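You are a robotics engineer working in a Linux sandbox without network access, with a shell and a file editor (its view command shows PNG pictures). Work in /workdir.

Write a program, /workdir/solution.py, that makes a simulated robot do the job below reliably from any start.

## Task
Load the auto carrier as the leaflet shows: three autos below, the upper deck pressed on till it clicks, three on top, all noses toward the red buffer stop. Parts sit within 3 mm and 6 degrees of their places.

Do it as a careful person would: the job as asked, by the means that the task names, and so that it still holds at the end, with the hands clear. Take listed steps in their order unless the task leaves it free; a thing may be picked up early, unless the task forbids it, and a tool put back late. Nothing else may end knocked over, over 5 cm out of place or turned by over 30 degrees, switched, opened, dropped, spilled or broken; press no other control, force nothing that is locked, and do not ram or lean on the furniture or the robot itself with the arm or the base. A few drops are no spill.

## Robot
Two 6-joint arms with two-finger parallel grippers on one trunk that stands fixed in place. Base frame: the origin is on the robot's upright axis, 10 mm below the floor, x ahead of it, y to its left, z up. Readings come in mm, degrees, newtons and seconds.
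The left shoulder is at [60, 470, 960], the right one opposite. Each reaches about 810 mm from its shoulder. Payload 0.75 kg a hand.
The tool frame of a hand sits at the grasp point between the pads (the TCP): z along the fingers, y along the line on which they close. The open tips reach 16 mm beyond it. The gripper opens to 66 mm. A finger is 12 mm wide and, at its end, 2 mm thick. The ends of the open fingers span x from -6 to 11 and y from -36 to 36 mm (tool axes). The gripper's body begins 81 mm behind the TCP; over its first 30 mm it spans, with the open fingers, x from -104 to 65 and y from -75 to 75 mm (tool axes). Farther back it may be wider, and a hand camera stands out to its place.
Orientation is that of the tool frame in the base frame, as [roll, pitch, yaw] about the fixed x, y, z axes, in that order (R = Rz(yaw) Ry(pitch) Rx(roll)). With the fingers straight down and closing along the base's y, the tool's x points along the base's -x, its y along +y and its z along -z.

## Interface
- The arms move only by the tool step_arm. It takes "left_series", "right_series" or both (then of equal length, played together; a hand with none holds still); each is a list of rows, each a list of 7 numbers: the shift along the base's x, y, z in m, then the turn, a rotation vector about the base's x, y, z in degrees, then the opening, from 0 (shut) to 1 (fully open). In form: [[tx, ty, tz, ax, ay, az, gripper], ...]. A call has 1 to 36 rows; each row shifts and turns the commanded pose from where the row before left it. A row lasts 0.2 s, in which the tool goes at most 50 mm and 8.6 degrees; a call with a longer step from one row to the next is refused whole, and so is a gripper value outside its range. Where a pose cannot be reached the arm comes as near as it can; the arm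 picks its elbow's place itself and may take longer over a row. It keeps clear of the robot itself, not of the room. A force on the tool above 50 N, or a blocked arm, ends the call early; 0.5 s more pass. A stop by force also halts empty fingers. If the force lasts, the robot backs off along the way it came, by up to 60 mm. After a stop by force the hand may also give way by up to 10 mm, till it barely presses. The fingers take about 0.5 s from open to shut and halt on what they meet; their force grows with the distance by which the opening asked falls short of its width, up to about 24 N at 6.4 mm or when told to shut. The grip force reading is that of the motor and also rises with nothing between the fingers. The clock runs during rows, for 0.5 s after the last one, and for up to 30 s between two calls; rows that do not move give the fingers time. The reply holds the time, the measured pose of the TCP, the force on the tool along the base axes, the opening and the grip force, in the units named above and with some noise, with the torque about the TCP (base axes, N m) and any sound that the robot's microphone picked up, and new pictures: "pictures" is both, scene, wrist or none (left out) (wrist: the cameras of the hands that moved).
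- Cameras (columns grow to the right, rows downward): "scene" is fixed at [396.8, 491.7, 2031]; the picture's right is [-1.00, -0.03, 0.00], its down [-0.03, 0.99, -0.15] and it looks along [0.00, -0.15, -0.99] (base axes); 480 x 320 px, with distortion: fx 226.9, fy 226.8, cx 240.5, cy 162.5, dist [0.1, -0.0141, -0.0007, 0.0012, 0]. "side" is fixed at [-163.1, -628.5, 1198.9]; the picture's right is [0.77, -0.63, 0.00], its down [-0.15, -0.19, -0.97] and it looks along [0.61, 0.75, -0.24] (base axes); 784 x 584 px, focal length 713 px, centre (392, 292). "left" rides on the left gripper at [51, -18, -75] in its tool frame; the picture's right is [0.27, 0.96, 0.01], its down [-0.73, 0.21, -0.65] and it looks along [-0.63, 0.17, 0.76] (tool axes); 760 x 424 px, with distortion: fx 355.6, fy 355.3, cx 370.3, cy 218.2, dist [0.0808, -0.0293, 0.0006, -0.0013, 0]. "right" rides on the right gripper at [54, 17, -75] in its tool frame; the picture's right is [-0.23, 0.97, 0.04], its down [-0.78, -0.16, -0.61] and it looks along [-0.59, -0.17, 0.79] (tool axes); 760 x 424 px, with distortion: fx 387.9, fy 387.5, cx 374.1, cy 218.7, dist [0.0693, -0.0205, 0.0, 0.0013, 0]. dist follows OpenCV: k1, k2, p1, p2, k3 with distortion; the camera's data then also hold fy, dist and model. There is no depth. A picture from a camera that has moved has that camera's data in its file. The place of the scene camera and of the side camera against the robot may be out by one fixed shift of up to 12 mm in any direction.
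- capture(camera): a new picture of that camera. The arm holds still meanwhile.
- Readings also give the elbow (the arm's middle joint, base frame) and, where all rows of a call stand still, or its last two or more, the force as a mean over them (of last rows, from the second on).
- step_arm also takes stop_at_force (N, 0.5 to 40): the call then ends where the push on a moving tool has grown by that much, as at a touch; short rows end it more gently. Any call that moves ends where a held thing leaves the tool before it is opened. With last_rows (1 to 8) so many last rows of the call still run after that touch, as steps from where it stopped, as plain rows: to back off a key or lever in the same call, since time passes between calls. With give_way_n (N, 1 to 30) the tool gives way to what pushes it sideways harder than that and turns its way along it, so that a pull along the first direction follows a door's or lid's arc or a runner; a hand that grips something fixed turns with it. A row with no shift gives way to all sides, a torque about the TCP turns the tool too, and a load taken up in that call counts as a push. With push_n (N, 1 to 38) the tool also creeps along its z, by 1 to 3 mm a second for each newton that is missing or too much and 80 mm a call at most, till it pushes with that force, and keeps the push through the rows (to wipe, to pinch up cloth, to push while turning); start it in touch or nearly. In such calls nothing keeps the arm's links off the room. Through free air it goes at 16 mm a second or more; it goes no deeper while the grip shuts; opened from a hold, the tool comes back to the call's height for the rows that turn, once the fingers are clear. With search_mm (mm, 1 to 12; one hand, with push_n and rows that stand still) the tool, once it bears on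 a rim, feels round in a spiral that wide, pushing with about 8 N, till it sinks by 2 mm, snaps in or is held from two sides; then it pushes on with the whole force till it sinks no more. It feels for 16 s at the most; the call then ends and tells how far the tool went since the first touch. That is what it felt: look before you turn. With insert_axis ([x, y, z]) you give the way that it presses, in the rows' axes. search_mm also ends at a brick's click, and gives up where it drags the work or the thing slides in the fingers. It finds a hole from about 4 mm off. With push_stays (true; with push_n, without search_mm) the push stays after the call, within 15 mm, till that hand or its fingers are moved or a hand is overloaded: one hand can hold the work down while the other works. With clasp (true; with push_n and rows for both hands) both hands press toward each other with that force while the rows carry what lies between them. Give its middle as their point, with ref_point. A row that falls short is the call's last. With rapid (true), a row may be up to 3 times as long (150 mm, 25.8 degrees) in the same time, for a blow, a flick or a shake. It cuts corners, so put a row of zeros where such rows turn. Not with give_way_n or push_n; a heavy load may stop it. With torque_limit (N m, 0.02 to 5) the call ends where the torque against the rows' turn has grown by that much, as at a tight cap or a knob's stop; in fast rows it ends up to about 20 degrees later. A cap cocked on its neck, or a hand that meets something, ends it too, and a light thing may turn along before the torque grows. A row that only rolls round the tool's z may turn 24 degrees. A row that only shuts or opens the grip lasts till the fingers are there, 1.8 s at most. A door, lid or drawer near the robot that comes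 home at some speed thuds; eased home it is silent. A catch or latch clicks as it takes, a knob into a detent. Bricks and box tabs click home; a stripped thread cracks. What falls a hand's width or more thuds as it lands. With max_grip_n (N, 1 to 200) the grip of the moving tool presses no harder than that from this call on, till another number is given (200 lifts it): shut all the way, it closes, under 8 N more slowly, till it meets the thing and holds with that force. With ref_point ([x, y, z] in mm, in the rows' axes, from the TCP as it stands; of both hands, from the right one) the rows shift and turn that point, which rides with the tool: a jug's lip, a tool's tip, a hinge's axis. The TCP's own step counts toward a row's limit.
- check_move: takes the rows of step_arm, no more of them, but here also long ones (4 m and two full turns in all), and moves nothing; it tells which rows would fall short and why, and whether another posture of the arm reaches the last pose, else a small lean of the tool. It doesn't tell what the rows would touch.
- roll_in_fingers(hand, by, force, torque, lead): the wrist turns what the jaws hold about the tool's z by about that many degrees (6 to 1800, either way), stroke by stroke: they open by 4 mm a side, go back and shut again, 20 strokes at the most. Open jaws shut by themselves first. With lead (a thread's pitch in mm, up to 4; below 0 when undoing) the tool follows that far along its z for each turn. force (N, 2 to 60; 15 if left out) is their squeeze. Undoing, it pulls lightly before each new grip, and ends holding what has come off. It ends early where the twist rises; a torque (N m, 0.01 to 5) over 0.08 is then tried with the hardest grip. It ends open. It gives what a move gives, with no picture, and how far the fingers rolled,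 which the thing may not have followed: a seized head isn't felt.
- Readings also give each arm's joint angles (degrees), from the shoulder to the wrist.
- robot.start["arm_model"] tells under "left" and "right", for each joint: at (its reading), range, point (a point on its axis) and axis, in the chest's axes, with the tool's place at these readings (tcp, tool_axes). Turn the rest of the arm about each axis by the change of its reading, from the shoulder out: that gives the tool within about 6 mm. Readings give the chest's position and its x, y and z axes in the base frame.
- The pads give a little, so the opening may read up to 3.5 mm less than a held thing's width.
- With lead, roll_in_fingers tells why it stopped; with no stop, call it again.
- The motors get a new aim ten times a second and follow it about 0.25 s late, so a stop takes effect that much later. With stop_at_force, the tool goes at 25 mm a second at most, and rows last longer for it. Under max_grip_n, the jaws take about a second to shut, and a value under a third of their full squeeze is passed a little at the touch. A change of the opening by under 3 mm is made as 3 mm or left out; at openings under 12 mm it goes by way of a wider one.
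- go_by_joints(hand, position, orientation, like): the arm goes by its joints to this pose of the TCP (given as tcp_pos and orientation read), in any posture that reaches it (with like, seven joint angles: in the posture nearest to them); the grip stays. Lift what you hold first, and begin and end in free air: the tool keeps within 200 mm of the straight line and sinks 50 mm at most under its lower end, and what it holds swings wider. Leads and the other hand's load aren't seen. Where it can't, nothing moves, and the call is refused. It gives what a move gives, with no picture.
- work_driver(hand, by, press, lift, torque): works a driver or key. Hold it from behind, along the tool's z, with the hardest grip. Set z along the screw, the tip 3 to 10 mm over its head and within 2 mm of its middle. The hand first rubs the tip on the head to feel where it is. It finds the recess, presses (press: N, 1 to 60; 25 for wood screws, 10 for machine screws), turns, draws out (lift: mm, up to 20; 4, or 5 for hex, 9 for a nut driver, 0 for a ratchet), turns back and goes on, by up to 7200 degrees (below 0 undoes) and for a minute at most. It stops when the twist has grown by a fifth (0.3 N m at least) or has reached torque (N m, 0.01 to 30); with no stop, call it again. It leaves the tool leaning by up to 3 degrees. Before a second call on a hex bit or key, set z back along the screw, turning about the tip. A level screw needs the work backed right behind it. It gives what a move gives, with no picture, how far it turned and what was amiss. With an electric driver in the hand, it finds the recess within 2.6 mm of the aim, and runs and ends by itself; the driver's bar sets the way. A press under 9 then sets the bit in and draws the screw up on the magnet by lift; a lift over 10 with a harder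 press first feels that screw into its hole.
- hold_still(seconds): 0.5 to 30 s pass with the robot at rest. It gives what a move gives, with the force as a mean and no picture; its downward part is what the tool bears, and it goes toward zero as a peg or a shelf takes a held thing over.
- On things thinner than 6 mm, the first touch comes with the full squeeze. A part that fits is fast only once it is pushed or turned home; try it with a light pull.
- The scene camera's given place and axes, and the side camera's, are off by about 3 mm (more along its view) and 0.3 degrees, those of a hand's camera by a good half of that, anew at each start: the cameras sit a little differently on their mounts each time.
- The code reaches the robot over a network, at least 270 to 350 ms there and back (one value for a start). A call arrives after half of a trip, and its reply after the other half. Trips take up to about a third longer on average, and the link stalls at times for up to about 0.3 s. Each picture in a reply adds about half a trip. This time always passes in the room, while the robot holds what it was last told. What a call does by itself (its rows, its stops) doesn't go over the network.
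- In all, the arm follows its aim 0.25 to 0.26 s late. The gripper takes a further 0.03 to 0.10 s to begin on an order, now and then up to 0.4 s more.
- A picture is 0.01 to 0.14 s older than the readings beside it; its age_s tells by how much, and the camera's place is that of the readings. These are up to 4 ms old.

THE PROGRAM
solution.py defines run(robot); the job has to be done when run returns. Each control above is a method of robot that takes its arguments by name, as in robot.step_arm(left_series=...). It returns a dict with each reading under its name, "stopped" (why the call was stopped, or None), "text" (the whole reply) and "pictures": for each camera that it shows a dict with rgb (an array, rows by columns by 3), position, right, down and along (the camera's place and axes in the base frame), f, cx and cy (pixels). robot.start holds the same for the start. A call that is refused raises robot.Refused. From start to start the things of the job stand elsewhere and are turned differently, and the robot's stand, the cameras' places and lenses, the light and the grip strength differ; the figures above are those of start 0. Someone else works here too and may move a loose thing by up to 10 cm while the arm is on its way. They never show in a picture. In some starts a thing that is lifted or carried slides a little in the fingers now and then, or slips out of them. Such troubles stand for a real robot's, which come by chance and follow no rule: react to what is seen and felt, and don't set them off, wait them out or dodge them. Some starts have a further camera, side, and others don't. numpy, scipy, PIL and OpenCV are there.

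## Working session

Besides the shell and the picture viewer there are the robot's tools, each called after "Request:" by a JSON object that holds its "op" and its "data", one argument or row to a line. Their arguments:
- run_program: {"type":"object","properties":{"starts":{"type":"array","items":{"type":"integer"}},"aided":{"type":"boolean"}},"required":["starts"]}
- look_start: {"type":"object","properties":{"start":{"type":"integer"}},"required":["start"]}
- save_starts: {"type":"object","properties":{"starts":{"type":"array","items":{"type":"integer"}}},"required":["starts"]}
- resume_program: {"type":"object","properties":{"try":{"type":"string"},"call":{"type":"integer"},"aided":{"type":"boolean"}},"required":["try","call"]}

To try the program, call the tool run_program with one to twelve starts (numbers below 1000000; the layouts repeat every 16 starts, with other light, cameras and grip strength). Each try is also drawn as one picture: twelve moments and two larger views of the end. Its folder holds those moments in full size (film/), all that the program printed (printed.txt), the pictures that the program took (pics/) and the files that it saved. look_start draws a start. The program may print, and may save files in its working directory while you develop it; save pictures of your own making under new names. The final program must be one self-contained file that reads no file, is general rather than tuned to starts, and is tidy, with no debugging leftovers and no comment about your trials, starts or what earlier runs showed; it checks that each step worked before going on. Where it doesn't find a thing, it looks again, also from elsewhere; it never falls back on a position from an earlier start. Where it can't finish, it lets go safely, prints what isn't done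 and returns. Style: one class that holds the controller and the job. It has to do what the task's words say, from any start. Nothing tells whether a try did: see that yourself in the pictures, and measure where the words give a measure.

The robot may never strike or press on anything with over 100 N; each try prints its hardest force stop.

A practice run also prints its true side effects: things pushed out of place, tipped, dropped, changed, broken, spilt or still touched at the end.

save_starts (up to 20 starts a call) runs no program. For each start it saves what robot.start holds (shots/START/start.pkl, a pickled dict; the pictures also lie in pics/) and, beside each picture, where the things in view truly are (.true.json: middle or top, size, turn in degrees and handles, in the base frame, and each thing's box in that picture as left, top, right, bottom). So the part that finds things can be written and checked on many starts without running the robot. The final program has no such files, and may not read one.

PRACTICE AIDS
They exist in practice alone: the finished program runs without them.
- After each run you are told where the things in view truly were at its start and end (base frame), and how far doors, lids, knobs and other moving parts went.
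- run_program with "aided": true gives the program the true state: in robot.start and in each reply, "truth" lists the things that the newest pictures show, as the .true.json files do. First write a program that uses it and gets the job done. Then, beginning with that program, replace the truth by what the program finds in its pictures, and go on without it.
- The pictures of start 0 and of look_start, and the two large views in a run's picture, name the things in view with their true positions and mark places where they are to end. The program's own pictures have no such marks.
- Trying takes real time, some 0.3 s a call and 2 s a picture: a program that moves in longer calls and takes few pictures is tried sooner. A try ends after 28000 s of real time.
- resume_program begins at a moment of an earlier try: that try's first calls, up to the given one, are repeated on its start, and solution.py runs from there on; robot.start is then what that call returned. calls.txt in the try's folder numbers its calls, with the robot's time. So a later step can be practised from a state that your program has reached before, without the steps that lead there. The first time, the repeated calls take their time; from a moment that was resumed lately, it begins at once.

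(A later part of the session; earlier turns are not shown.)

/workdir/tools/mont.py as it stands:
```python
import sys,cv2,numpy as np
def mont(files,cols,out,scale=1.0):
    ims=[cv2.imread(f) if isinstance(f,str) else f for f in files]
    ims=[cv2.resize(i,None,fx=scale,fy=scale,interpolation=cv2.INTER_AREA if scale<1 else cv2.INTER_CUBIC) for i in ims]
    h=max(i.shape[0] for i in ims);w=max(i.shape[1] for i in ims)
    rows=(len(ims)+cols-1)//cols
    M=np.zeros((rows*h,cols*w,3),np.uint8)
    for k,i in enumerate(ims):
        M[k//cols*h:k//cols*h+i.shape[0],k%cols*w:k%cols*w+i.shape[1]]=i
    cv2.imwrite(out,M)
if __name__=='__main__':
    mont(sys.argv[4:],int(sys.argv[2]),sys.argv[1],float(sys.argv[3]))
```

Request:
{"op": "run_program", "data": {
  "starts": [115,116,117,118,119,120,121,122,123,124,125,126]
}}

```text
start 115: the program ran to its end; ended at 704 s after 300 calls; force stops 0; side effects: none; picture: runs/037_start115/film.png
truly, at the start (base frame, mm): auto carrier middle [518.0, 285.0, 813.0], turned -75.0 degrees; red model coupe middle [480.0, 1.0, 807.0], turned -75.0 degrees; teal model wagon middle [489.0, -140.0, 807.0], turned -83.0 degrees; yellow model pickup middle [566.0, -90.0, 807.0], turned 6.0 degrees; blue model van middle [484.0, -66.0, 807.0], turned -32.0 degrees; white model coupe middle [544.0, -194.0, 807.0], turned -177.0 degrees; orange model wagon middle [529.0, -30.0, 807.0], turned 98.0 degrees; upper deck middle [625.0, -61.0, 812.0], turned 99.0 degrees; board of autos middle [558.0, -93.0, 796.0], turned -86.0 degrees; sliding door of the long model boxcar middle [656.0, 280.0, 826.0], slid to 0.0 (shut 0.0, open 25.0)
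truly, at the end (base frame, mm): auto carrier middle [518.0, 285.0, 813.0], turned -75.0 degrees; red model coupe middle [500.0, 354.0, 836.0], turned -75.0 degrees; teal model wagon middle [519.0, 286.0, 836.0], turned -75.0 degrees; yellow model pickup middle [537.0, 216.0, 836.0], turned -75.0 degrees; blue model van middle [499.0, 355.0, 859.0], turned -75.0 degrees; white model coupe middle [519.0, 285.0, 859.0], turned -74.0 degrees; orange model wagon middle [537.0, 216.0, 859.0], turned -75.0 degrees; upper deck middle [518.0, 285.0, 841.0], turned 105.0 degrees; board of autos middle [559.0, -94.0, 796.0], turned -86.0 degrees
truly, parts that move: sliding door of the long model boxcar slides from 0 (shut) to 25 (open) mm: 0 at the start, 0 to 0 on the way, 0 at the end; brake end truck of the long model boxcar turns from -15 (shut) to 15 (open) degrees: 0 at the start, 0 to 0 on the way, 0 at the end; plain end truck of the long model boxcar turns from -15 (shut) to 15 (open) degrees: 0 at the start, 0 to 0 on the way, 0 at the end; tweezer leg turns from 0 (shut) to 3 (open) degrees: -0 at the start, -0 to -0 on the way, -0 at the end; outer plain end wheelset of the long model boxcar turns from 0 (shut) to 360 (open) degrees: 0 at the start, 0 to 0 on the way, 0 at the end; outer brake end wheelset of the long model boxcar turns from 0 (shut) to 360 (open) degrees: 0.1 at the start, 0.1 to 0.1 on the way, 0.1 at the end; inner brake end wheelset of the long model boxcar turns from 0 (shut) to 360 (open) degrees: 0.1 at the start, 0.1 to 0.1 on the way, 0.1 at the end; inner plain end wheelset of the long model boxcar turns from 0 (shut) to 360 (open) degrees: 0 at the start, 0 to 0 on the way, 0 at the end
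Setback: the red coupe is not where it was.
Setback: the white coupe is not where it was.
The carrier is loaded.

start 116: the program ran to its end; ended at 406 s after 187 calls; force stops 0; side effects: none; picture: runs/037_start116/film.png
truly, at the start (base frame, mm): auto carrier middle [413.0, 278.0, 811.0], turned 162.0 degrees; red model coupe middle [386.0, -163.0, 806.0], turned -83.0 degrees; orange model wagon middle [400.0, 33.0, 806.0], turned -80.0 degrees; yellow model pickup middle [341.0, 44.0, 806.0], turned -132.0 degrees; blue model van middle [304.0, -140.0, 806.0], turned 121.0 degrees; white model coupe middle [323.0, -41.0, 806.0], turned -127.0 degrees; teal model wagon middle [386.0, -56.0, 806.0], turned -49.0 degrees; upper deck middle [453.0, -78.0, 810.0], turned 78.0 degrees; board of autos middle [390.0, -80.0, 795.0], turned -101.0 degrees; tweezer leg middle [564.0, -67.0, 797.0], turned to -0.0 degrees (shut 0.0, open 3.0); model auto transporter middle [585.0, -264.0, 885.0], turned -85.0 degrees; sliding door of the long model boxcar middle [595.0, 336.0, 826.0], slid to -0.0 (shut 0.0, open 26.0); steel tweezers middle [571.0, -65.0, 794.0], turned -159.0 degrees; outer plain end wheelset of the long model boxcar middle [607.0, 259.0, 801.0], turned to 0.0 degrees (shut 0.0, open 360.0); plain end truck of the long model boxcar middle [608.0, 268.0, 802.0], turned to 0.0 degrees (shut -15.0, open 15.0); long model boxcar middle [611.0, 335.0, 822.0], turned -93.0 degrees
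truly, at the end (base frame, mm): auto carrier middle [410.0, 282.0, 811.0], turned 163.0 degrees; red model coupe middle [474.0, 264.0, 834.0], turned 163.0 degrees; orange model wagon middle [410.0, 283.0, 833.0], turned 163.0 degrees; yellow model pickup middle [346.0, 302.0, 833.0], turned 163.0 degrees; blue model van middle [474.0, 264.0, 855.0], turned 163.0 degrees; white model coupe middle [410.0, 282.0, 854.0], turned 163.0 degrees; teal model wagon middle [346.0, 302.0, 854.0], turned 163.0 degrees; upper deck middle [410.0, 282.0, 838.0], turned -17.0 degrees; model auto transporter middle [585.0, -264.0, 885.0], turned -85.0 degrees; board of autos middle [387.0, -80.0, 795.0], turned -100.0 degrees; painting stand middle [585.0, -264.0, 849.0], turned -85.0 degrees; sliding door of the long model boxcar middle [595.0, 336.0, 826.0], slid to -0.0 (shut 0.0, open 26.0); long model boxcar middle [611.0, 335.0, 822.0], turned -93.0 degrees; plain end truck of the long model boxcar middle [608.0, 268.0, 802.0], turned to 0.0 degrees (shut -15.0, open 15.0); outer plain end wheelset of the long model boxcar middle [607.0, 259.0, 801.0], turned to 0.0 degrees (shut 0.0, open 360.0); auto carrier leaflet middle [418.0, 652.0, 915.0], turned -89.0 degrees
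truly, parts that move: tweezer leg turns from 0 (shut) to 3 (open) degrees: -0 at the start, -0 to -0 on the way, -0 at the end; sliding door of the long model boxcar slides from 0 (shut) to 26 (open) mm: -0 at the start, -0 to -0 on the way, -0 at the end; outer plain end wheelset of the long model boxcar turns from 0 (shut) to 360 (open) degrees: 0 at the start, 0 to 0 on the way, 0 at the end; plain end truck of the long model boxcar turns from -15 (shut) to 15 (open) degrees: 0 at the start, 0 to 0 on the way, 0 at the end; outer plain end wheelset of the roofwalk model box turns from 0 (shut) to 360 (open) degrees: 0 at the start, 0 to 0 on the way, 0 at the end; brake end truck of the long model boxcar turns from -15 (shut) to 15 (open) degrees: 0 at the start, 0 to 0 on the way, 0 at the end; inner plain end wheelset of the long model boxcar turns from 0 (shut) to 360 (open) degrees: 0 at the start, 0 to 0 on the way, 0 at the end; inner brake end wheelset of the long model boxcar turns from 0 (shut) to 360 (open) degrees: 0 at the start, 0 to 0 on the way, 0 at the end
The carrier is loaded.

start 117: the program ran to its end; ended at 654 s after 295 calls; force stops 0; side effects: none; picture: runs/037_start117/film.png
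truly, at the start (base frame, mm): auto carrier middle [474.0, 223.0, 825.0], turned 145.0 degrees; red model coupe middle [483.0, -235.0, 819.0], turned 53.0 degrees; teal model wagon middle [512.0, -25.0, 819.0], turned -22.0 degrees; yellow model pickup middle [442.0, -6.0, 819.0], turned 152.0 degrees; blue model van middle [515.0, -109.0, 819.0], turned 38.0 degrees; white model coupe middle [541.0, -164.0, 819.0], turned 4.0 degrees; orange model wagon middle [470.0, -165.0, 819.0], turned -138.0 degrees; upper deck middle [587.0, -83.0, 824.0], turned 99.0 degrees; board of autos middle [529.0, -93.0, 807.0], turned -81.0 degrees; sliding door of the long model boxcar middle [640.0, 281.0, 837.0], slid to 0.0 (shut 0.0, open 25.0); long model boxcar middle [656.0, 284.0, 833.0], turned -78.0 degrees; plain end truck of the long model boxcar middle [669.0, 221.0, 814.0], turned to 0.0 degrees (shut -15.0, open 15.0); brake end truck of the long model boxcar middle [642.0, 347.0, 814.0], turned to 0.0 degrees (shut -15.0, open 15.0); roofwalk model boxcar middle [695.0, 277.0, 833.0], turned -78.0 degrees
truly, at the end (base frame, mm): auto carrier middle [476.0, 229.0, 825.0], turned 146.0 degrees; red model coupe middle [535.0, 189.0, 848.0], turned 146.0 degrees; teal model wagon middle [476.0, 229.0, 848.0], turned 146.0 degrees; yellow model pickup middle [417.0, 269.0, 847.0], turned 146.0 degrees; blue model van middle [534.0, 189.0, 870.0], turned 146.0 degrees; white model coupe middle [476.0, 228.0, 870.0], turned 146.0 degrees; orange model wagon middle [416.0, 268.0, 870.0], turned 146.0 degrees; upper deck middle [476.0, 229.0, 853.0], turned 146.0 degrees; board of autos middle [529.0, -95.0, 807.0], turned -81.0 degrees; sliding door of the long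 model boxcar middle [640.0, 281.0, 837.0], slid to 0.0 (shut 0.0, open 25.0)
truly, parts that move: sliding door of the long model boxcar slides from 0 (shut) to 25 (open) mm: 0 at the start, 0 to 0 on the way, 0 at the end; plain end truck of the long model boxcar turns from -15 (shut) to 15 (open) degrees: 0 at the start, 0 to 0 on the way, 0 at the end; brake end truck of the long model boxcar turns from -15 (shut) to 15 (open) degrees: 0 at the start, 0 to 0 on the way, 0 at the end; tweezer leg turns from 0 (shut) to 3 (open) degrees: -0 at the start, -0 to -0 on the way, -0 at the end; inner brake end wheelset of the long model boxcar turns from 0 (shut) to 360 (open) degrees: 0 at the start, 0 to 0 on the way, 0 at the end; inner plain end wheelset of the long model boxcar turns from 0 (shut) to 360 (open) degrees: 0 at the start, 0 to 0 on the way, 0 at the end; outer plain end wheelset of the long model boxcar turns from 0 (shut) to 360 (open) degrees: 0 at the start, 0 to 0 on the way, 0 at the end; outer brake end wheelset of the long model boxcar turns from 0 (shut) to 360 (open) degrees: 0 at the start, 0 to 0 on the way, 0 at the end
The carrier is loaded.

start 118: the program ran to its end; ended at 531 s after 234 calls; force stops 0; side effects: none; picture: runs/037_start118/film.png
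truly, at the start (base frame, mm): auto carrier middle [417.0, 370.0, 819.0], turned -152.0 degrees; red model coupe middle [495.0, -68.0, 813.0], turned 77.0 degrees; teal model wagon middle [415.0, -118.0, 811.0], turned -14.0 degrees; yellow model pickup middle [498.0, -133.0, 813.0], turned -163.0 degrees; blue model van middle [448.0, 44.0, 813.0], turned -150.0 degrees; white model coupe middle [512.0, 41.0, 813.0], turned 72.0 degrees; orange model wagon middle [437.0, -56.0, 813.0], turned -177.0 degrees; upper deck middle [567.0, -37.0, 817.0], turned 93.0 degrees; sliding door of the long model boxcar middle [591.0, 372.0, 832.0], slid to 0.0 (shut 0.0, open 25.0); long model boxcar middle [606.0, 375.0, 829.0], turned -77.0 degrees
truly, at the end (base frame, mm): auto carrier middle [416.0, 370.0, 819.0], turned -152.0 degrees; red model coupe middle [476.0, 402.0, 842.0], turned -152.0 degrees; teal model wagon middle [416.0, 370.0, 842.0], turned -152.0 degrees; yellow model pickup middle [356.0, 338.0, 841.0], turned -152.0 degrees; blue model van middle [476.0, 401.0, 864.0], turned -152.0 degrees; white model coupe middle [416.0, 369.0, 863.0], turned -152.0 degrees; orange model wagon middle [356.0, 337.0, 862.0], turned -152.0 degrees; upper deck middle [416.0, 370.0, 846.0], turned 28.0 degrees; sliding door of the long model boxcar middle [591.0, 372.0, 832.0], slid to 0.0 (shut 0.0, open 25.0); board of autos middle [504.0, -60.0, 802.0], turned -93.0 degrees; long model boxcar middle [606.0, 375.0, 829.0], turned -77.0 degrees; inner plain end wheelset of the long model boxcar middle [619.0, 321.0, 808.0], turned to 0.0 degrees (shut 0.0, open 360.0)
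truly, parts that move: sliding door of the long model boxcar slides from 0 (shut) to 25 (open) mm: 0 at the start, 0 to 0 on the way, 0 at the end; brake end truck of the long model boxcar turns from -15 (shut) to 15 (open) degrees: 0 at the start, 0 to 0 on the way, 0 at the end; tweezer leg turns from 0 (shut) to 3 (open) degrees: -0 at the start, -0 to -0 on the way, -0 at the end; plain end truck of the long model boxcar turns from -15 (shut) to 15 (open) degrees: 0 at the start, 0 to 0 on the way, 0 at the end; inner plain end wheelset of the long model boxcar turns from 0 (shut) to 360 (open) degrees: 0 at the start, 0 to 0 on the way, 0 at the end; inner brake end wheelset of the long model boxcar turns from 0 (shut) to 360 (open) degrees: 0 at the start, 0 to 0 on the way, 0 at the end; outer brake end wheelset of the long model boxcar turns from 0 (shut) to 360 (open) degrees: 0 at the start, 0 to 0 on the way, 0 at the end; outer plain end wheelset of the long model boxcar turns from 0 (shut) to 360 (open) degrees: 0 at the start, 0 to 0 on the way, 0 at the end
The carrier is loaded.

start 119: the program ran to its end; ended at 642 s after 277 calls; force stops 0; side effects: none; picture: runs/037_start119/film.png
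truly, at the start (base frame, mm): auto carrier middle [447.0, 225.0, 815.0], turned 107.0 degrees; red model coupe middle [465.0, -250.0, 809.0], turned -124.0 degrees; orange model wagon middle [405.0, -58.0, 809.0], turned -69.0 degrees; yellow model pickup middle [464.0, -49.0, 809.0], turned 91.0 degrees; blue model van middle [473.0, -153.0, 809.0], turned -89.0 degrees; white model coupe middle [400.0, -228.0, 809.0], turned 130.0 degrees; teal model wagon middle [420.0, -135.0, 809.0], turned -82.0 degrees; upper deck middle [543.0, -175.0, 814.0], turned 104.0 degrees; board of autos middle [474.0, -145.0, 798.0], turned -87.0 degrees; sliding door of the long model boxcar middle [608.0, 191.0, 827.0], slid to 0.0 (shut 0.0, open 25.0); long model boxcar middle [624.0, 193.0, 823.0], turned -82.0 degrees; brake end truck of the long model boxcar middle [615.0, 256.0, 804.0], turned to -0.0 degrees (shut -15.0, open 15.0); plain end truck of the long model boxcar middle [633.0, 130.0, 804.0], turned to 0.0 degrees (shut -15.0, open 15.0); roofwalk model boxcar middle [663.0, 183.0, 824.0], turned -82.0 degrees; heavily chipped model boxcar middle [700.0, 189.0, 823.0], turned -83.0 degrees; paint-stained mixing cup middle [688.0, 290.0, 814.0], turned -83.0 degrees
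truly, at the end (base frame, mm): auto carrier middle [447.0, 225.0, 815.0], turned 107.0 degrees; red model coupe middle [468.0, 155.0, 838.0], turned 107.0 degrees; orange model wagon middle [447.0, 224.0, 838.0], turned 106.0 degrees; yellow model pickup middle [427.0, 294.0, 838.0], turned 107.0 degrees; blue model van middle [468.0, 155.0, 861.0], turned 107.0 degrees; white model coupe middle [447.0, 224.0, 861.0], turned 107.0 degrees; teal model wagon middle [426.0, 294.0, 861.0], turned 107.0 degrees; upper deck middle [447.0, 225.0, 843.0], turned -73.0 degrees; board of autos middle [475.0, -145.0, 798.0], turned -87.0 degrees; auto carrier leaflet middle [382.0, 613.0, 917.0], turned -76.0 degrees; model auto transporter middle [686.0, -279.0, 896.0], turned -123.0 degrees; sliding door of the long model boxcar middle [608.0, 191.0, 827.0], slid to 0.0 (shut 0.0, open 25.0); outer brake end wheelset of the long model boxcar middle [614.0, 265.0, 803.0], turned to 0.0 degrees (shut 0.0, open 360.0); brake end truck of the long model boxcar middle [615.0, 256.0, 804.0], turned to -0.0 degrees (shut -15.0, open 15.0)
truly, parts that move: sliding door of the long model boxcar slides from 0 (shut) to 25 (open) mm: 0 at the start, 0 to 0 on the way, 0 at the end; brake end truck of the long model boxcar turns from -15 (shut) to 15 (open) degrees: -0 at the start, -0 to -0 on the way, -0 at the end; plain end truck of the long model boxcar turns from -15 (shut) to 15 (open) degrees: 0 at the start, 0 to 0 on the way, 0 at the end; tweezer leg turns from 0 (shut) to 3 (open) degrees: -0 at the start, -0 to -0 on the way, -0 at the end; inner brake end wheelset of the long model boxcar turns from 0 (shut) to 360 (open) degrees: 0 at the start, 0 to 0 on the way,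 0 at the end; outer brake end wheelset of the long model boxcar turns from 0 (shut) to 360 (open) degrees: 0 at the start, 0 to 0 on the way, 0 at the end; inner plain end wheelset of the long model boxcar turns from 0 (shut) to 360 (open) degrees: 0 at the start, 0 to 0 on the way, 0 at the end
The carrier is loaded.

start 120: the program ran to its end; ended at 692 s after 296 calls; force stops 0; side effects: none; picture: runs/037_start120/film.png
truly, at the start (base frame, mm): auto carrier middle [393.0, 156.0, 827.0], turned 97.0 degrees; red model coupe middle [424.0, -280.0, 820.0], turned 97.0 degrees; orange model wagon middle [447.0, -172.0, 820.0], turned 125.0 degrees; yellow model pickup middle [468.0, -263.0, 820.0], turned 99.0 degrees; blue model van middle [356.0, -119.0, 820.0], turned 114.0 degrees; white model coupe middle [358.0, -202.0, 820.0], turned 121.0 degrees; teal model wagon middle [482.0, -77.0, 820.0], turned 161.0 degrees; upper deck middle [517.0, -227.0, 826.0], turned -81.0 degrees; board of autos middle [440.0, -189.0, 809.0], turned -76.0 degrees; sliding door of the long model boxcar middle [577.0, 170.0, 839.0], slid to -0.0 (shut 0.0, open 25.0); long model boxcar middle [593.0, 172.0, 835.0], turned -85.0 degrees; plain end truck of the long model boxcar middle [599.0, 106.0, 815.0], turned to 0.0 degrees (shut -15.0, open 15.0); brake end truck of the long model boxcar middle [587.0, 237.0, 815.0], turned to -0.0 degrees (shut -15.0, open 15.0); roofwalk model boxcar middle [631.0, 160.0, 836.0], turned -85.0 degrees
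truly, at the end (base frame, mm): auto carrier middle [393.0, 156.0, 827.0], turned 97.0 degrees; red model coupe middle [402.0, 79.0, 852.0], turned 97.0 degrees; orange model wagon middle [393.0, 157.0, 852.0], turned 97.0 degrees; yellow model pickup middle [384.0, 233.0, 852.0], turned 97.0 degrees; blue model van middle [403.0, 79.0, 877.0], turned 97.0 degrees; white model coupe middle [393.0, 156.0, 877.0], turned 96.0 degrees; teal model wagon middle [384.0, 234.0, 877.0], turned 97.0 degrees; upper deck middle [393.0, 156.0, 858.0], turned -83.0 degrees; board of autos middle [440.0, -189.0, 809.0], turned -76.0 degrees; model auto transporter middle [641.0, -309.0, 902.0], turned -90.0 degrees; auto carrier leaflet middle [353.0, 607.0, 936.0], turned -83.0 degrees; painting stand middle [641.0, -309.0, 864.0], turned -90.0 degrees; sliding door of the long model boxcar middle [577.0, 170.0, 839.0], slid to -0.0 (shut 0.0, open 25.0); outer brake end wheelset of the long model boxcar middle [586.0, 246.0, 814.0], turned to 0.0 degrees (shut 0.0, open 360.0); brake end truck of the long model boxcar middle [587.0, 237.0, 815.0], turned to -0.0 degrees (shut -15.0, open 15.0); long model boxcar middle [593.0, 172.0, 835.0], turned -85.0 degrees
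truly, parts that move: sliding door of the long model boxcar slides from 0 (shut) to 25 (open) mm: -0 at the start, -0 to -0 on the way, -0 at the end; plain end truck of the long model boxcar turns from -15 (shut) to 15 (open) degrees: 0 at the start, 0 to 0 on the way, 0 at the end; brake end truck of the long model boxcar turns from -15 (shut) to 15 (open) degrees: -0 at the start, -0 to -0 on the way, -0 at the end; tweezer leg turns from 0 (shut) to 3 (open) degrees: -0 at the start, -0 to -0 on the way, -0 at the end; outer plain end wheelset of the long model boxcar turns from 0 (shut) to 360 (open) degrees: 0 at the start, 0 to 0 on the way, 0 at the end; outer plain end wheelset of the roofwalk model box turns from 0 (shut) to 360 (open) degrees: 0 at the start, 0 to 0 on the way, 0 at the end; inner brake end wheelset of the long model boxcar turns from 0 (shut) to 360 (open) degrees: 0 at the start, 0 to 0 on the way, 0 at the end; outer brake end wheelset of the long model boxcar turns from 0 (shut) to 360 (open) degrees: 0 at the start, 0 to 0 on the way, 0 at the end
The carrier is loaded.

start 121: the program ran to its end; ended at 660 s after 301 calls; force stops 0; side effects: none; picture: runs/037_start121/film.png
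truly, at the start (base frame, mm): auto carrier middle [468.0, 260.0, 811.0], turned 106.0 degrees; red model coupe middle [521.0, -203.0, 806.0], turned -40.0 degrees; teal model wagon middle [441.0, -65.0, 805.0], turned 11.0 degrees; yellow model pickup middle [516.0, -137.0, 806.0], turned -29.0 degrees; blue model van middle [458.0, -190.0, 804.0], turned 8.0 degrees; white model coupe middle [430.0, 12.0, 806.0], turned 107.0 degrees; orange model wagon middle [484.0, -1.0, 806.0], turned -61.0 degrees; upper deck middle [571.0, -90.0, 810.0], turned 105.0 degrees; board of autos middle [517.0, -99.0, 795.0], turned -80.0 degrees; sliding door of the long model boxcar middle [620.0, 303.0, 824.0], slid to -0.0 (shut 0.0, open 25.0); long model boxcar middle [635.0, 306.0, 821.0], turned -79.0 degrees; plain end truck of the long model boxcar middle [648.0, 243.0, 801.0], turned to 0.0 degrees (shut -15.0, open 15.0); brake end truck of the long model boxcar middle [623.0, 369.0, 801.0], turned to 0.0 degrees (shut -15.0, open 15.0); roofwalk model boxcar middle [674.0, 298.0, 820.0], turned -79.0 degrees
truly, at the end (base frame, mm): auto carrier middle [463.0, 262.0, 811.0], turned 106.0 degrees; red model coupe middle [482.0, 195.0, 834.0], turned 106.0 degrees; teal model wagon middle [462.0, 262.0, 834.0], turned 106.0 degrees; yellow model pickup middle [443.0, 330.0, 834.0], turned 106.0 degrees; blue model van middle [482.0, 195.0, 856.0], turned 106.0 degrees; white model coupe middle [463.0, 262.0, 856.0], turned 106.0 degrees; orange model wagon middle [444.0, 329.0, 856.0], turned 106.0 degrees; upper deck middle [463.0, 262.0, 839.0], turned 106.0 degrees; board of autos middle [517.0, -100.0, 795.0], turned -80.0 degrees; auto carrier leaflet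 middle [383.0, 660.0, 924.0], turned -80.0 degrees; sliding door of the long model boxcar middle [620.0, 303.0, 824.0], slid to -0.0 (shut 0.0, open 25.0)
truly, parts that move: sliding door of the long model boxcar slides from 0 (shut) to 25 (open) mm: -0 at the start, -0 to -0 on the way, -0 at the end; plain end truck of the long model boxcar turns from -15 (shut) to 15 (open) degrees: 0 at the start, 0 to 0 on the way, 0 at the end; brake end truck of the long model boxcar turns from -15 (shut) to 15 (open) degrees: 0 at the start, 0 to 0 on the way, 0 at the end; tweezer leg turns from 0 (shut) to 3 (open) degrees: -0 at the start, -0 to -0 on the way, -0 at the end; inner plain end wheelset of the long model boxcar turns from 0 (shut) to 360 (open) degrees: 0 at the start, 0 to 0 on the way, 0 at the end; inner brake end wheelset of the long model boxcar turns from 0 (shut) to 360 (open) degrees: 0 at the start, 0 to 0 on the way, 0 at the end; outer brake end wheelset of the long model boxcar turns from 0 (shut) to 360 (open) degrees: 0 at the start, 0 to 0 on the way, 0 at the end; outer plain end wheelset of the long model boxcar turns from 0 (shut) to 360 (open) degrees: 0 at the start, 0 to 0 on the way, 0 at the end
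Setback: the yellow pickup is not where it was.
The carrier is loaded.

start 122: the program ran to its end; ended at 762 s after 345 calls; force stops 0; side effects: none; picture: runs/037_start122/film.png
truly, at the start (base frame, mm): auto carrier middle [501.0, 160.0, 822.0], turned 38.0 degrees; red model coupe middle [470.0, -294.0, 815.0], turned -31.0 degrees; orange model wagon middle [466.0, -204.0, 815.0], turned 110.0 degrees; yellow model pickup middle [534.0, -268.0, 815.0], turned -89.0 degrees; blue model van middle [476.0, -75.0, 815.0], turned 133.0 degrees; white model coupe middle [525.0, -145.0, 815.0], turned -73.0 degrees; teal model wagon middle [438.0, -116.0, 815.0], turned -61.0 degrees; upper deck middle [578.0, -192.0, 820.0], turned 93.0 degrees; sliding door of the long model boxcar middle [659.0, 172.0, 834.0], slid to -0.0 (shut 0.0, open 25.0); board of autos middle [523.0, -176.0, 804.0], turned -82.0 degrees; long model boxcar middle [676.0, 174.0, 831.0], turned -84.0 degrees; brake end truck of the long model boxcar middle [668.0, 240.0, 810.0], turned to -0.0 degrees (shut -15.0, open 15.0); plain end truck of the long model boxcar middle [683.0, 108.0, 810.0], turned to 0.0 degrees (shut -15.0, open 15.0); roofwalk model boxcar middle [714.0, 163.0, 829.0], turned -84.0 degrees; auto carrier leaflet middle [413.0, 558.0, 928.0], turned -81.0 degrees; heavily chipped model boxcar middle [751.0, 168.0, 830.0], turned -84.0 degrees
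truly, at the end (base frame, mm): auto carrier middle [500.0, 163.0, 822.0], turned 39.0 degrees; red model coupe middle [444.0, 118.0, 845.0], turned 39.0 degrees; orange model wagon middle [499.0, 163.0, 846.0], turned 39.0 degrees; yellow model pickup middle [555.0, 209.0, 846.0], turned 39.0 degrees; blue model van middle [444.0, 117.0, 867.0], turned 40.0 degrees; white model coupe middle [499.0, 163.0, 868.0], turned 39.0 degrees; teal model wagon middle [555.0, 208.0, 869.0], turned 40.0 degrees; upper deck middle [499.0, 163.0, 850.0], turned -141.0 degrees; auto carrier leaflet middle [413.0, 558.0, 928.0], turned -81.0 degrees; board of autos middle [524.0, -175.0, 804.0], turned -82.0 degrees
truly, parts that move: sliding door of the long model boxcar slides from 0 (shut) to 25 (open) mm: -0 at the start, -0 to -0 on the way, -0 at the end; brake end truck of the long model boxcar turns from -15 (shut) to 15 (open) degrees: -0 at the start, -0 to -0 on the way, -0 at the end; plain end truck of the long model boxcar turns from -15 (shut) to 15 (open) degrees: 0 at the start, 0 to 0 on the way, 0 at the end; outer brake end wheelset of the long model boxcar turns from 0 (shut) to 360 (open) degrees: 0 at the start, 0 to 0 on the way, 0 at the end; tweezer leg turns from 0 (shut) to 3 (open) degrees: -0 at the start, -0 to -0 on the way, -0 at the end; outer plain end wheelset of the long model boxcar turns from 0 (shut) to 360 (open) degrees: 0 at the start, 0 to 0 on the way, 0 at the end; inner plain end wheelset of the long model boxcar turns from 0 (shut) to 360 (open) degrees: 0 at the start, 0 to 0 on the way, 0 at the end; inner brake end wheelset of the long model boxcar turns from 0 (shut) to 360 (open) degrees: 0 at the start, 0 to 0 on the way, 0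 at the end
Setback: the orange wagon is not where it was.
Setback: the white coupe has slipped out of the fingers.
The carrier is loaded.

start 123: the program ran to its end; ended at 588 s after 246 calls; force stops 0; side effects: none; picture: runs/037_start123/film.png
truly, at the start (base frame, mm): auto carrier middle [450.0, 283.0, 817.0], turned -105.0 degrees; red model coupe middle [346.0, -94.0, 810.0], turned -142.0 degrees; teal model wagon middle [360.0, 48.0, 810.0], turned 18.0 degrees; yellow model pickup middle [428.0, -184.0, 810.0], turned -137.0 degrees; blue model van middle [356.0, -162.0, 810.0], turned 82.0 degrees; white model coupe middle [414.0, -116.0, 810.0], turned -111.0 degrees; orange model wagon middle [362.0, -34.0, 810.0], turned 170.0 degrees; upper deck middle [501.0, -34.0, 815.0], turned 78.0 degrees; sliding door of the long model boxcar middle [614.0, 261.0, 827.0], slid to -0.0 (shut 0.0, open 24.0); long model boxcar middle [630.0, 260.0, 824.0], turned -94.0 degrees; plain end truck of the long model boxcar middle [626.0, 197.0, 805.0], turned to 0.0 degrees (shut -15.0, open 15.0); board of autos middle [420.0, -65.0, 798.0], turned -93.0 degrees; roofwalk model boxcar middle [665.0, 242.0, 825.0], turned -94.0 degrees; brake end truck of the long model boxcar middle [634.0, 322.0, 805.0], turned to -0.0 degrees (shut -15.0, open 15.0); heavily chipped model boxcar middle [703.0, 240.0, 823.0], turned -94.0 degrees; paint-stained mixing cup middle [712.0, 342.0, 815.0], turned -94.0 degrees
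truly, at the end (base frame, mm): auto carrier middle [450.0, 283.0, 817.0], turned -105.0 degrees; red model coupe middle [470.0, 357.0, 842.0], turned -105.0 degrees; teal model wagon middle [450.0, 283.0, 842.0], turned -106.0 degrees; yellow model pickup middle [430.0, 208.0, 842.0], turned -105.0 degrees; blue model van middle [470.0, 357.0, 866.0], turned -105.0 degrees; white model coupe middle [451.0, 283.0, 866.0], turned -105.0 degrees; orange model wagon middle [429.0, 208.0, 866.0], turned -105.0 degrees; upper deck middle [450.0, 283.0, 847.0], turned -105.0 degrees; model auto transporter middle [619.0, -203.0, 891.0], turned -94.0 degrees; board of autos middle [420.0, -65.0, 798.0], turned -93.0 degrees; painting stand middle [619.0, -203.0, 854.0], turned -94.0 degrees; sliding door of the long model boxcar middle [614.0, 261.0, 827.0], slid to -0.0 (shut 0.0, open 24.0); kit box lid middle [631.0, -518.0, 843.0], turned -55.0 degrees; long model boxcar middle [630.0, 260.0, 824.0], turned -94.0 degrees
truly, parts that move: sliding door of the long model boxcar slides from 0 (shut) to 24 (open) mm: -0 at the start, -0 to -0 on the way, -0 at the end; plain end truck of the long model boxcar turns from -15 (shut) to 15 (open) degrees: 0 at the start, 0 to 0 on the way, 0 at the end; brake end truck of the long model boxcar turns from -15 (shut) to 15 (open) degrees: -0 at the start, -0 to -0 on the way, -0 at the end; tweezer leg turns from 0 (shut) to 3 (open) degrees: -0 at the start, -0 to -0 on the way, -0 at the end; outer brake end wheelset of the long model boxcar turns from 0 (shut) to 360 (open) degrees: 0 at the start, 0 to 0 on the way, 0 at the end; inner brake end wheelset of the long model boxcar turns from 0 (shut) to 360 (open) degrees: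 0 at the start, 0 to 0 on the way, 0 at the end; inner plain end wheelset of the long model boxcar turns from 0 (shut) to 360 (open) degrees: 0 at the start, 0 to 0 on the way, 0 at the end; outer plain end wheelset of the long model boxcar turns from 0 (shut) to 360 (open) degrees: 0 at the start, 0 to 0 on the way, 0 at the end
Setback: the yellow pickup has slipped out of the fingers.
The carrier is loaded.

start 124: the program ran to its end; ended at 617 s after 283 calls; force stops 0; side effects: none; picture: runs/037_start124/film.png
truly, at the start (base frame, mm): auto carrier middle [491.0, 179.0, 820.0], turned -127.0 degrees; red model coupe middle [369.0, -32.0, 815.0], turned 73.0 degrees; orange model wagon middle [412.0, -275.0, 815.0], turned -20.0 degrees; yellow model pickup middle [411.0, -30.0, 815.0], turned -85.0 degrees; blue model van middle [439.0, -118.0, 815.0], turned 105.0 degrees; white model coupe middle [460.0, -213.0, 815.0], turned 171.0 degrees; teal model wagon middle [397.0, -127.0, 815.0], turned 94.0 degrees; upper deck middle [516.0, -129.0, 820.0], turned 99.0 degrees; board of autos middle [456.0, -138.0, 804.0], turned -81.0 degrees; model auto transporter middle [678.0, -322.0, 890.0], turned -91.0 degrees; tweezer leg middle [646.0, -129.0, 805.0], turned to -0.0 degrees (shut 0.0, open 3.0); sliding door of the long model boxcar middle [675.0, 166.0, 834.0], slid to 0.0 (shut 0.0, open 26.0); painting stand middle [678.0, -322.0, 855.0], turned -91.0 degrees; steel tweezers middle [653.0, -129.0, 802.0], turned 174.0 degrees; long model boxcar middle [691.0, 164.0, 830.0], turned -98.0 degrees; plain end truck of the long model boxcar middle [682.0, 98.0, 810.0], turned to 0.0 degrees (shut -15.0, open 15.0)
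truly, at the end (base frame, mm): auto carrier middle [491.0, 179.0, 820.0], turned -127.0 degrees; red model coupe middle [534.0, 236.0, 843.0], turned -126.0 degrees; orange model wagon middle [491.0, 179.0, 843.0], turned -126.0 degrees; yellow model pickup middle [449.0, 123.0, 843.0], turned -126.0 degrees; blue model van middle [533.0, 236.0, 865.0], turned -126.0 degrees; white model coupe middle [492.0, 179.0, 865.0], turned -127.0 degrees; teal model wagon middle [449.0, 123.0, 865.0], turned -127.0 degrees; upper deck middle [491.0, 179.0, 848.0], turned -127.0 degrees; board of autos middle [456.0, -138.0, 804.0], turned -81.0 degrees; model auto transporter middle [678.0, -322.0, 890.0], turned -91.0 degrees; auto carrier leaflet middle [550.0, 565.0, 927.0], turned -98.0 degrees; painting stand middle [678.0, -322.0, 855.0], turned -91.0 degrees
truly, parts that move: tweezer leg turns from 0 (shut) to 3 (open) degrees: -0 at the start, -0 to -0 on the way, -0 at the end; sliding door of the long model boxcar slides from 0 (shut) to 26 (open) mm: 0 at the start, 0 to 0 on the way, 0 at the end; plain end truck of the long model boxcar turns from -15 (shut) to 15 (open) degrees: 0 at the start, 0 to 0 on the way, 0 at the end; brake end truck of the long model boxcar turns from -15 (shut) to 15 (open) degrees: 0 at the start, 0 to 0 on the way, 0 at the end; inner brake end wheelset of the long model boxcar turns from 0 (shut) to 360 (open) degrees: 0 at the start, 0 to 0 on the way, 0 at the end; inner plain end wheelset of the long model boxcar turns from 0 (shut) to 360 (open) degrees: 0 at the start, 0 to 0 on the way, 0 at the end; outer plain end wheelset of the long model boxcar turns from 0 (shut) to 360 (open) degrees: 0 at the start, 0 to 0 on the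 way, 0 at the end; outer brake end wheelset of the long model boxcar turns from 0 (shut) to 360 (open) degrees: 0 at the start, 0 to 0 on the way, 0 at the end
The carrier is loaded.

start 125: the program ran to its end; ended at 690 s after 304 calls; force stops 0; side effects: none; picture: runs/037_start125/film.png
truly, at the start (base frame, mm): auto carrier middle [466.0, 274.0, 824.0], turned -3.0 degrees; red model coupe middle [360.0, -55.0, 817.0], turned 146.0 degrees; orange model wagon middle [400.0, -295.0, 817.0], turned 105.0 degrees; yellow model pickup middle [408.0, -208.0, 817.0], turned -153.0 degrees; blue model van middle [378.0, -149.0, 817.0], turned -38.0 degrees; white model coupe middle [322.0, -248.0, 817.0], turned -127.0 degrees; teal model wagon middle [425.0, -90.0, 817.0], turned 58.0 degrees; upper deck middle [494.0, -115.0, 822.0], turned -105.0 degrees; board of autos middle [409.0, -170.0, 805.0], turned -95.0 degrees; model auto transporter middle [586.0, -310.0, 904.0], turned -97.0 degrees; painting stand middle [586.0, -310.0, 864.0], turned -97.0 degrees; tweezer leg middle [632.0, -144.0, 807.0], turned to -0.0 degrees (shut 0.0, open 3.0); sliding door of the long model boxcar middle [624.0, 201.0, 834.0], slid to 0.0 (shut 0.0, open 24.0); steel tweezers middle [640.0, -145.0, 804.0], turned 172.0 degrees
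truly, at the end (base frame, mm): auto carrier middle [465.0, 278.0, 824.0], turned -6.0 degrees; red model coupe middle [390.0, 285.0, 848.0], turned -6.0 degrees; orange model wagon middle [464.0, 278.0, 849.0], turned -6.0 degrees; yellow model pickup middle [539.0, 270.0, 849.0], turned -6.0 degrees; blue model van middle [390.0, 285.0, 871.0], turned -7.0 degrees; white model coupe middle [464.0, 278.0, 872.0], turned -5.0 degrees; teal model wagon middle [538.0, 270.0, 873.0], turned -6.0 degrees; upper deck middle [464.0, 278.0, 854.0], turned -6.0 degrees; board of autos middle [409.0, -170.0, 805.0], turned -95.0 degrees; model auto transporter middle [586.0, -310.0, 904.0], turned -97.0 degrees; painting stand middle [586.0, -310.0, 864.0], turned -97.0 degrees; auto carrier leaflet middle [470.0, 586.0, 931.0], turned -94.0 degrees; kit box lid middle [567.0, -581.0, 849.0], turned -99.0 degrees; sliding door of the long model boxcar middle [624.0, 201.0, 834.0], slid to 0.0 (shut 0.0, open 24.0); kit box middle [567.0, -581.0, 831.0], turned -99.0 degrees; long model boxcar middle [640.0, 200.0, 831.0], turned -94.0 degrees
truly, parts that move: tweezer leg turns from 0 (shut) to 3 (open) degrees: -0 at the start, -0 to -0 on the way, -0 at the end; sliding door of the long model boxcar slides from 0 (shut) to 24 (open) mm: 0 at the start, 0 to 0 on the way, 0 at the end; brake end truck of the long model boxcar turns from -15 (shut) to 15 (open) degrees: -0 at the start, -0 to -0 on the way, -0 at the end; plain end truck of the long model boxcar turns from -15 (shut) to 15 (open) degrees: 0 at the start, 0 to 0 on the way, 0 at the end; inner plain end wheelset of the long model boxcar turns from 0 (shut) to 360 (open) degrees: 0 at the start, 0 to 0 on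 the way, 0 at the end
The carrier is loaded.

start 126: the program ran to its end; ended at 183 s after 37 calls; force stops 0; side effects: none; picture: runs/037_start126/film.png
truly, at the start (base frame, mm): auto carrier middle [468.0, 225.0, 826.0], turned -5.0 degrees; red model coupe middle [321.0, -71.0, 817.0], turned -40.0 degrees; orange model wagon middle [321.0, -150.0, 819.0], turned 47.0 degrees; yellow model pickup middle [362.0, -230.0, 819.0], turned -156.0 degrees; blue model van middle [301.0, -236.0, 819.0], turned 109.0 degrees; white model coupe middle [339.0, 28.0, 818.0], turned 26.0 degrees; teal model wagon middle [388.0, -13.0, 819.0], turned -85.0 degrees; upper deck middle [482.0, -59.0, 824.0], turned -117.0 degrees; board of autos middle [398.0, -120.0, 808.0], turned -96.0 degrees; model auto transporter middle [591.0, -229.0, 893.0], turned -97.0 degrees; painting stand middle [591.0, -229.0, 859.0], turned -97.0 degrees; tweezer leg middle [595.0, -75.0, 810.0], turned to -0.0 degrees (shut 0.0, open 3.0); steel tweezers middle [602.0, -78.0, 806.0], turned 161.0 degrees; sliding door of the long model boxcar middle [626.0, 219.0, 839.0], slid to -0.0 (shut 0.0, open 26.0); long model boxcar middle [642.0, 217.0, 835.0], turned -98.0 degrees; plain end truck of the long model boxcar middle [633.0, 150.0, 815.0], turned to 0.0 degrees (shut -15.0, open 15.0)
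truly, at the end (base frame, mm): auto carrier middle [468.0, 225.0, 826.0], turned -5.0 degrees; red model coupe middle [321.0, -71.0, 817.0], turned -40.0 degrees; orange model wagon middle [321.0, -150.0, 819.0], turned 47.0 degrees; yellow model pickup middle [362.0, -230.0, 819.0], turned -156.0 degrees; blue model van middle [301.0, -236.0, 819.0], turned 109.0 degrees; white model coupe middle [339.0, 28.0, 818.0], turned 26.0 degrees; teal model wagon middle [388.0, -13.0, 819.0], turned -85.0 degrees; upper deck middle [482.0, -59.0, 824.0], turned -117.0 degrees; board of autos middle [398.0, -120.0, 808.0], turned -96.0 degrees; model auto transporter middle [591.0, -229.0, 893.0], turned -97.0 degrees; kit box lid middle [531.0, -510.0, 852.0], turned -63.0 degrees; kit box middle [531.0, -510.0, 834.0], turned -63.0 degrees; painting stand middle [591.0, -229.0, 859.0], turned -97.0 degrees; sliding door of the long model boxcar middle [626.0, 219.0, 839.0], slid to -0.0 (shut 0.0, open 26.0); resin floor casting middle [662.0, -305.0, 807.0], turned -101.0 degrees
truly, parts that move: tweezer leg turns from 0 (shut) to 3 (open) degrees: -0 at the start, -0 to -0 on the way, -0 at the end; sliding door of the long model boxcar slides from 0 (shut) to 26 (open) mm: -0 at the start, -0 to -0 on the way, -0 at the end; plain end truck of the long model boxcar turns from -15 (shut) to 15 (open) degrees: 0 at the start, 0 to 0 on the way, 0 at the end; brake end truck of the long model boxcar turns from -15 (shut) to 15 (open) degrees: 0 at the start, 0 to 0 on the way, 0 at the end; outer brake end wheelset of the long model boxcar turns from 0 (shut) to 360 (open) degrees: 0 at the start, 0 to 0 on the way, 0 at the end; outer brake end wheelset of the roofwalk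 model box turns from 0 (shut) to 360 (open) degrees: 0 at the start, 0 to 0 on the way, 0 at the end
Stopped, as not to be seen: yellow pickup. Not done: the autos below, the upper deck, the autos on top.
```

```bash
cd /workdir; ls runs/037_start126/pics | grep png; python3 tools/mont.py view/a.png 3 0.7 $(ls runs/037_start126/pics/*right.png | tail -10) $(ls runs/037_start126/pics/*left.png | tail -2)
```

```text
000_left.png
000_right.png
000_scene.png
000_side.png
003_left.png
006_left.png
010_left.png
013_left.png
016_left.png
019_left.png
023_right.png
026_right.png
030_right.png
033_right.png
036_right.png
039_right.png
042_right.png
045_right.png
048_right.png
051_right.png
```

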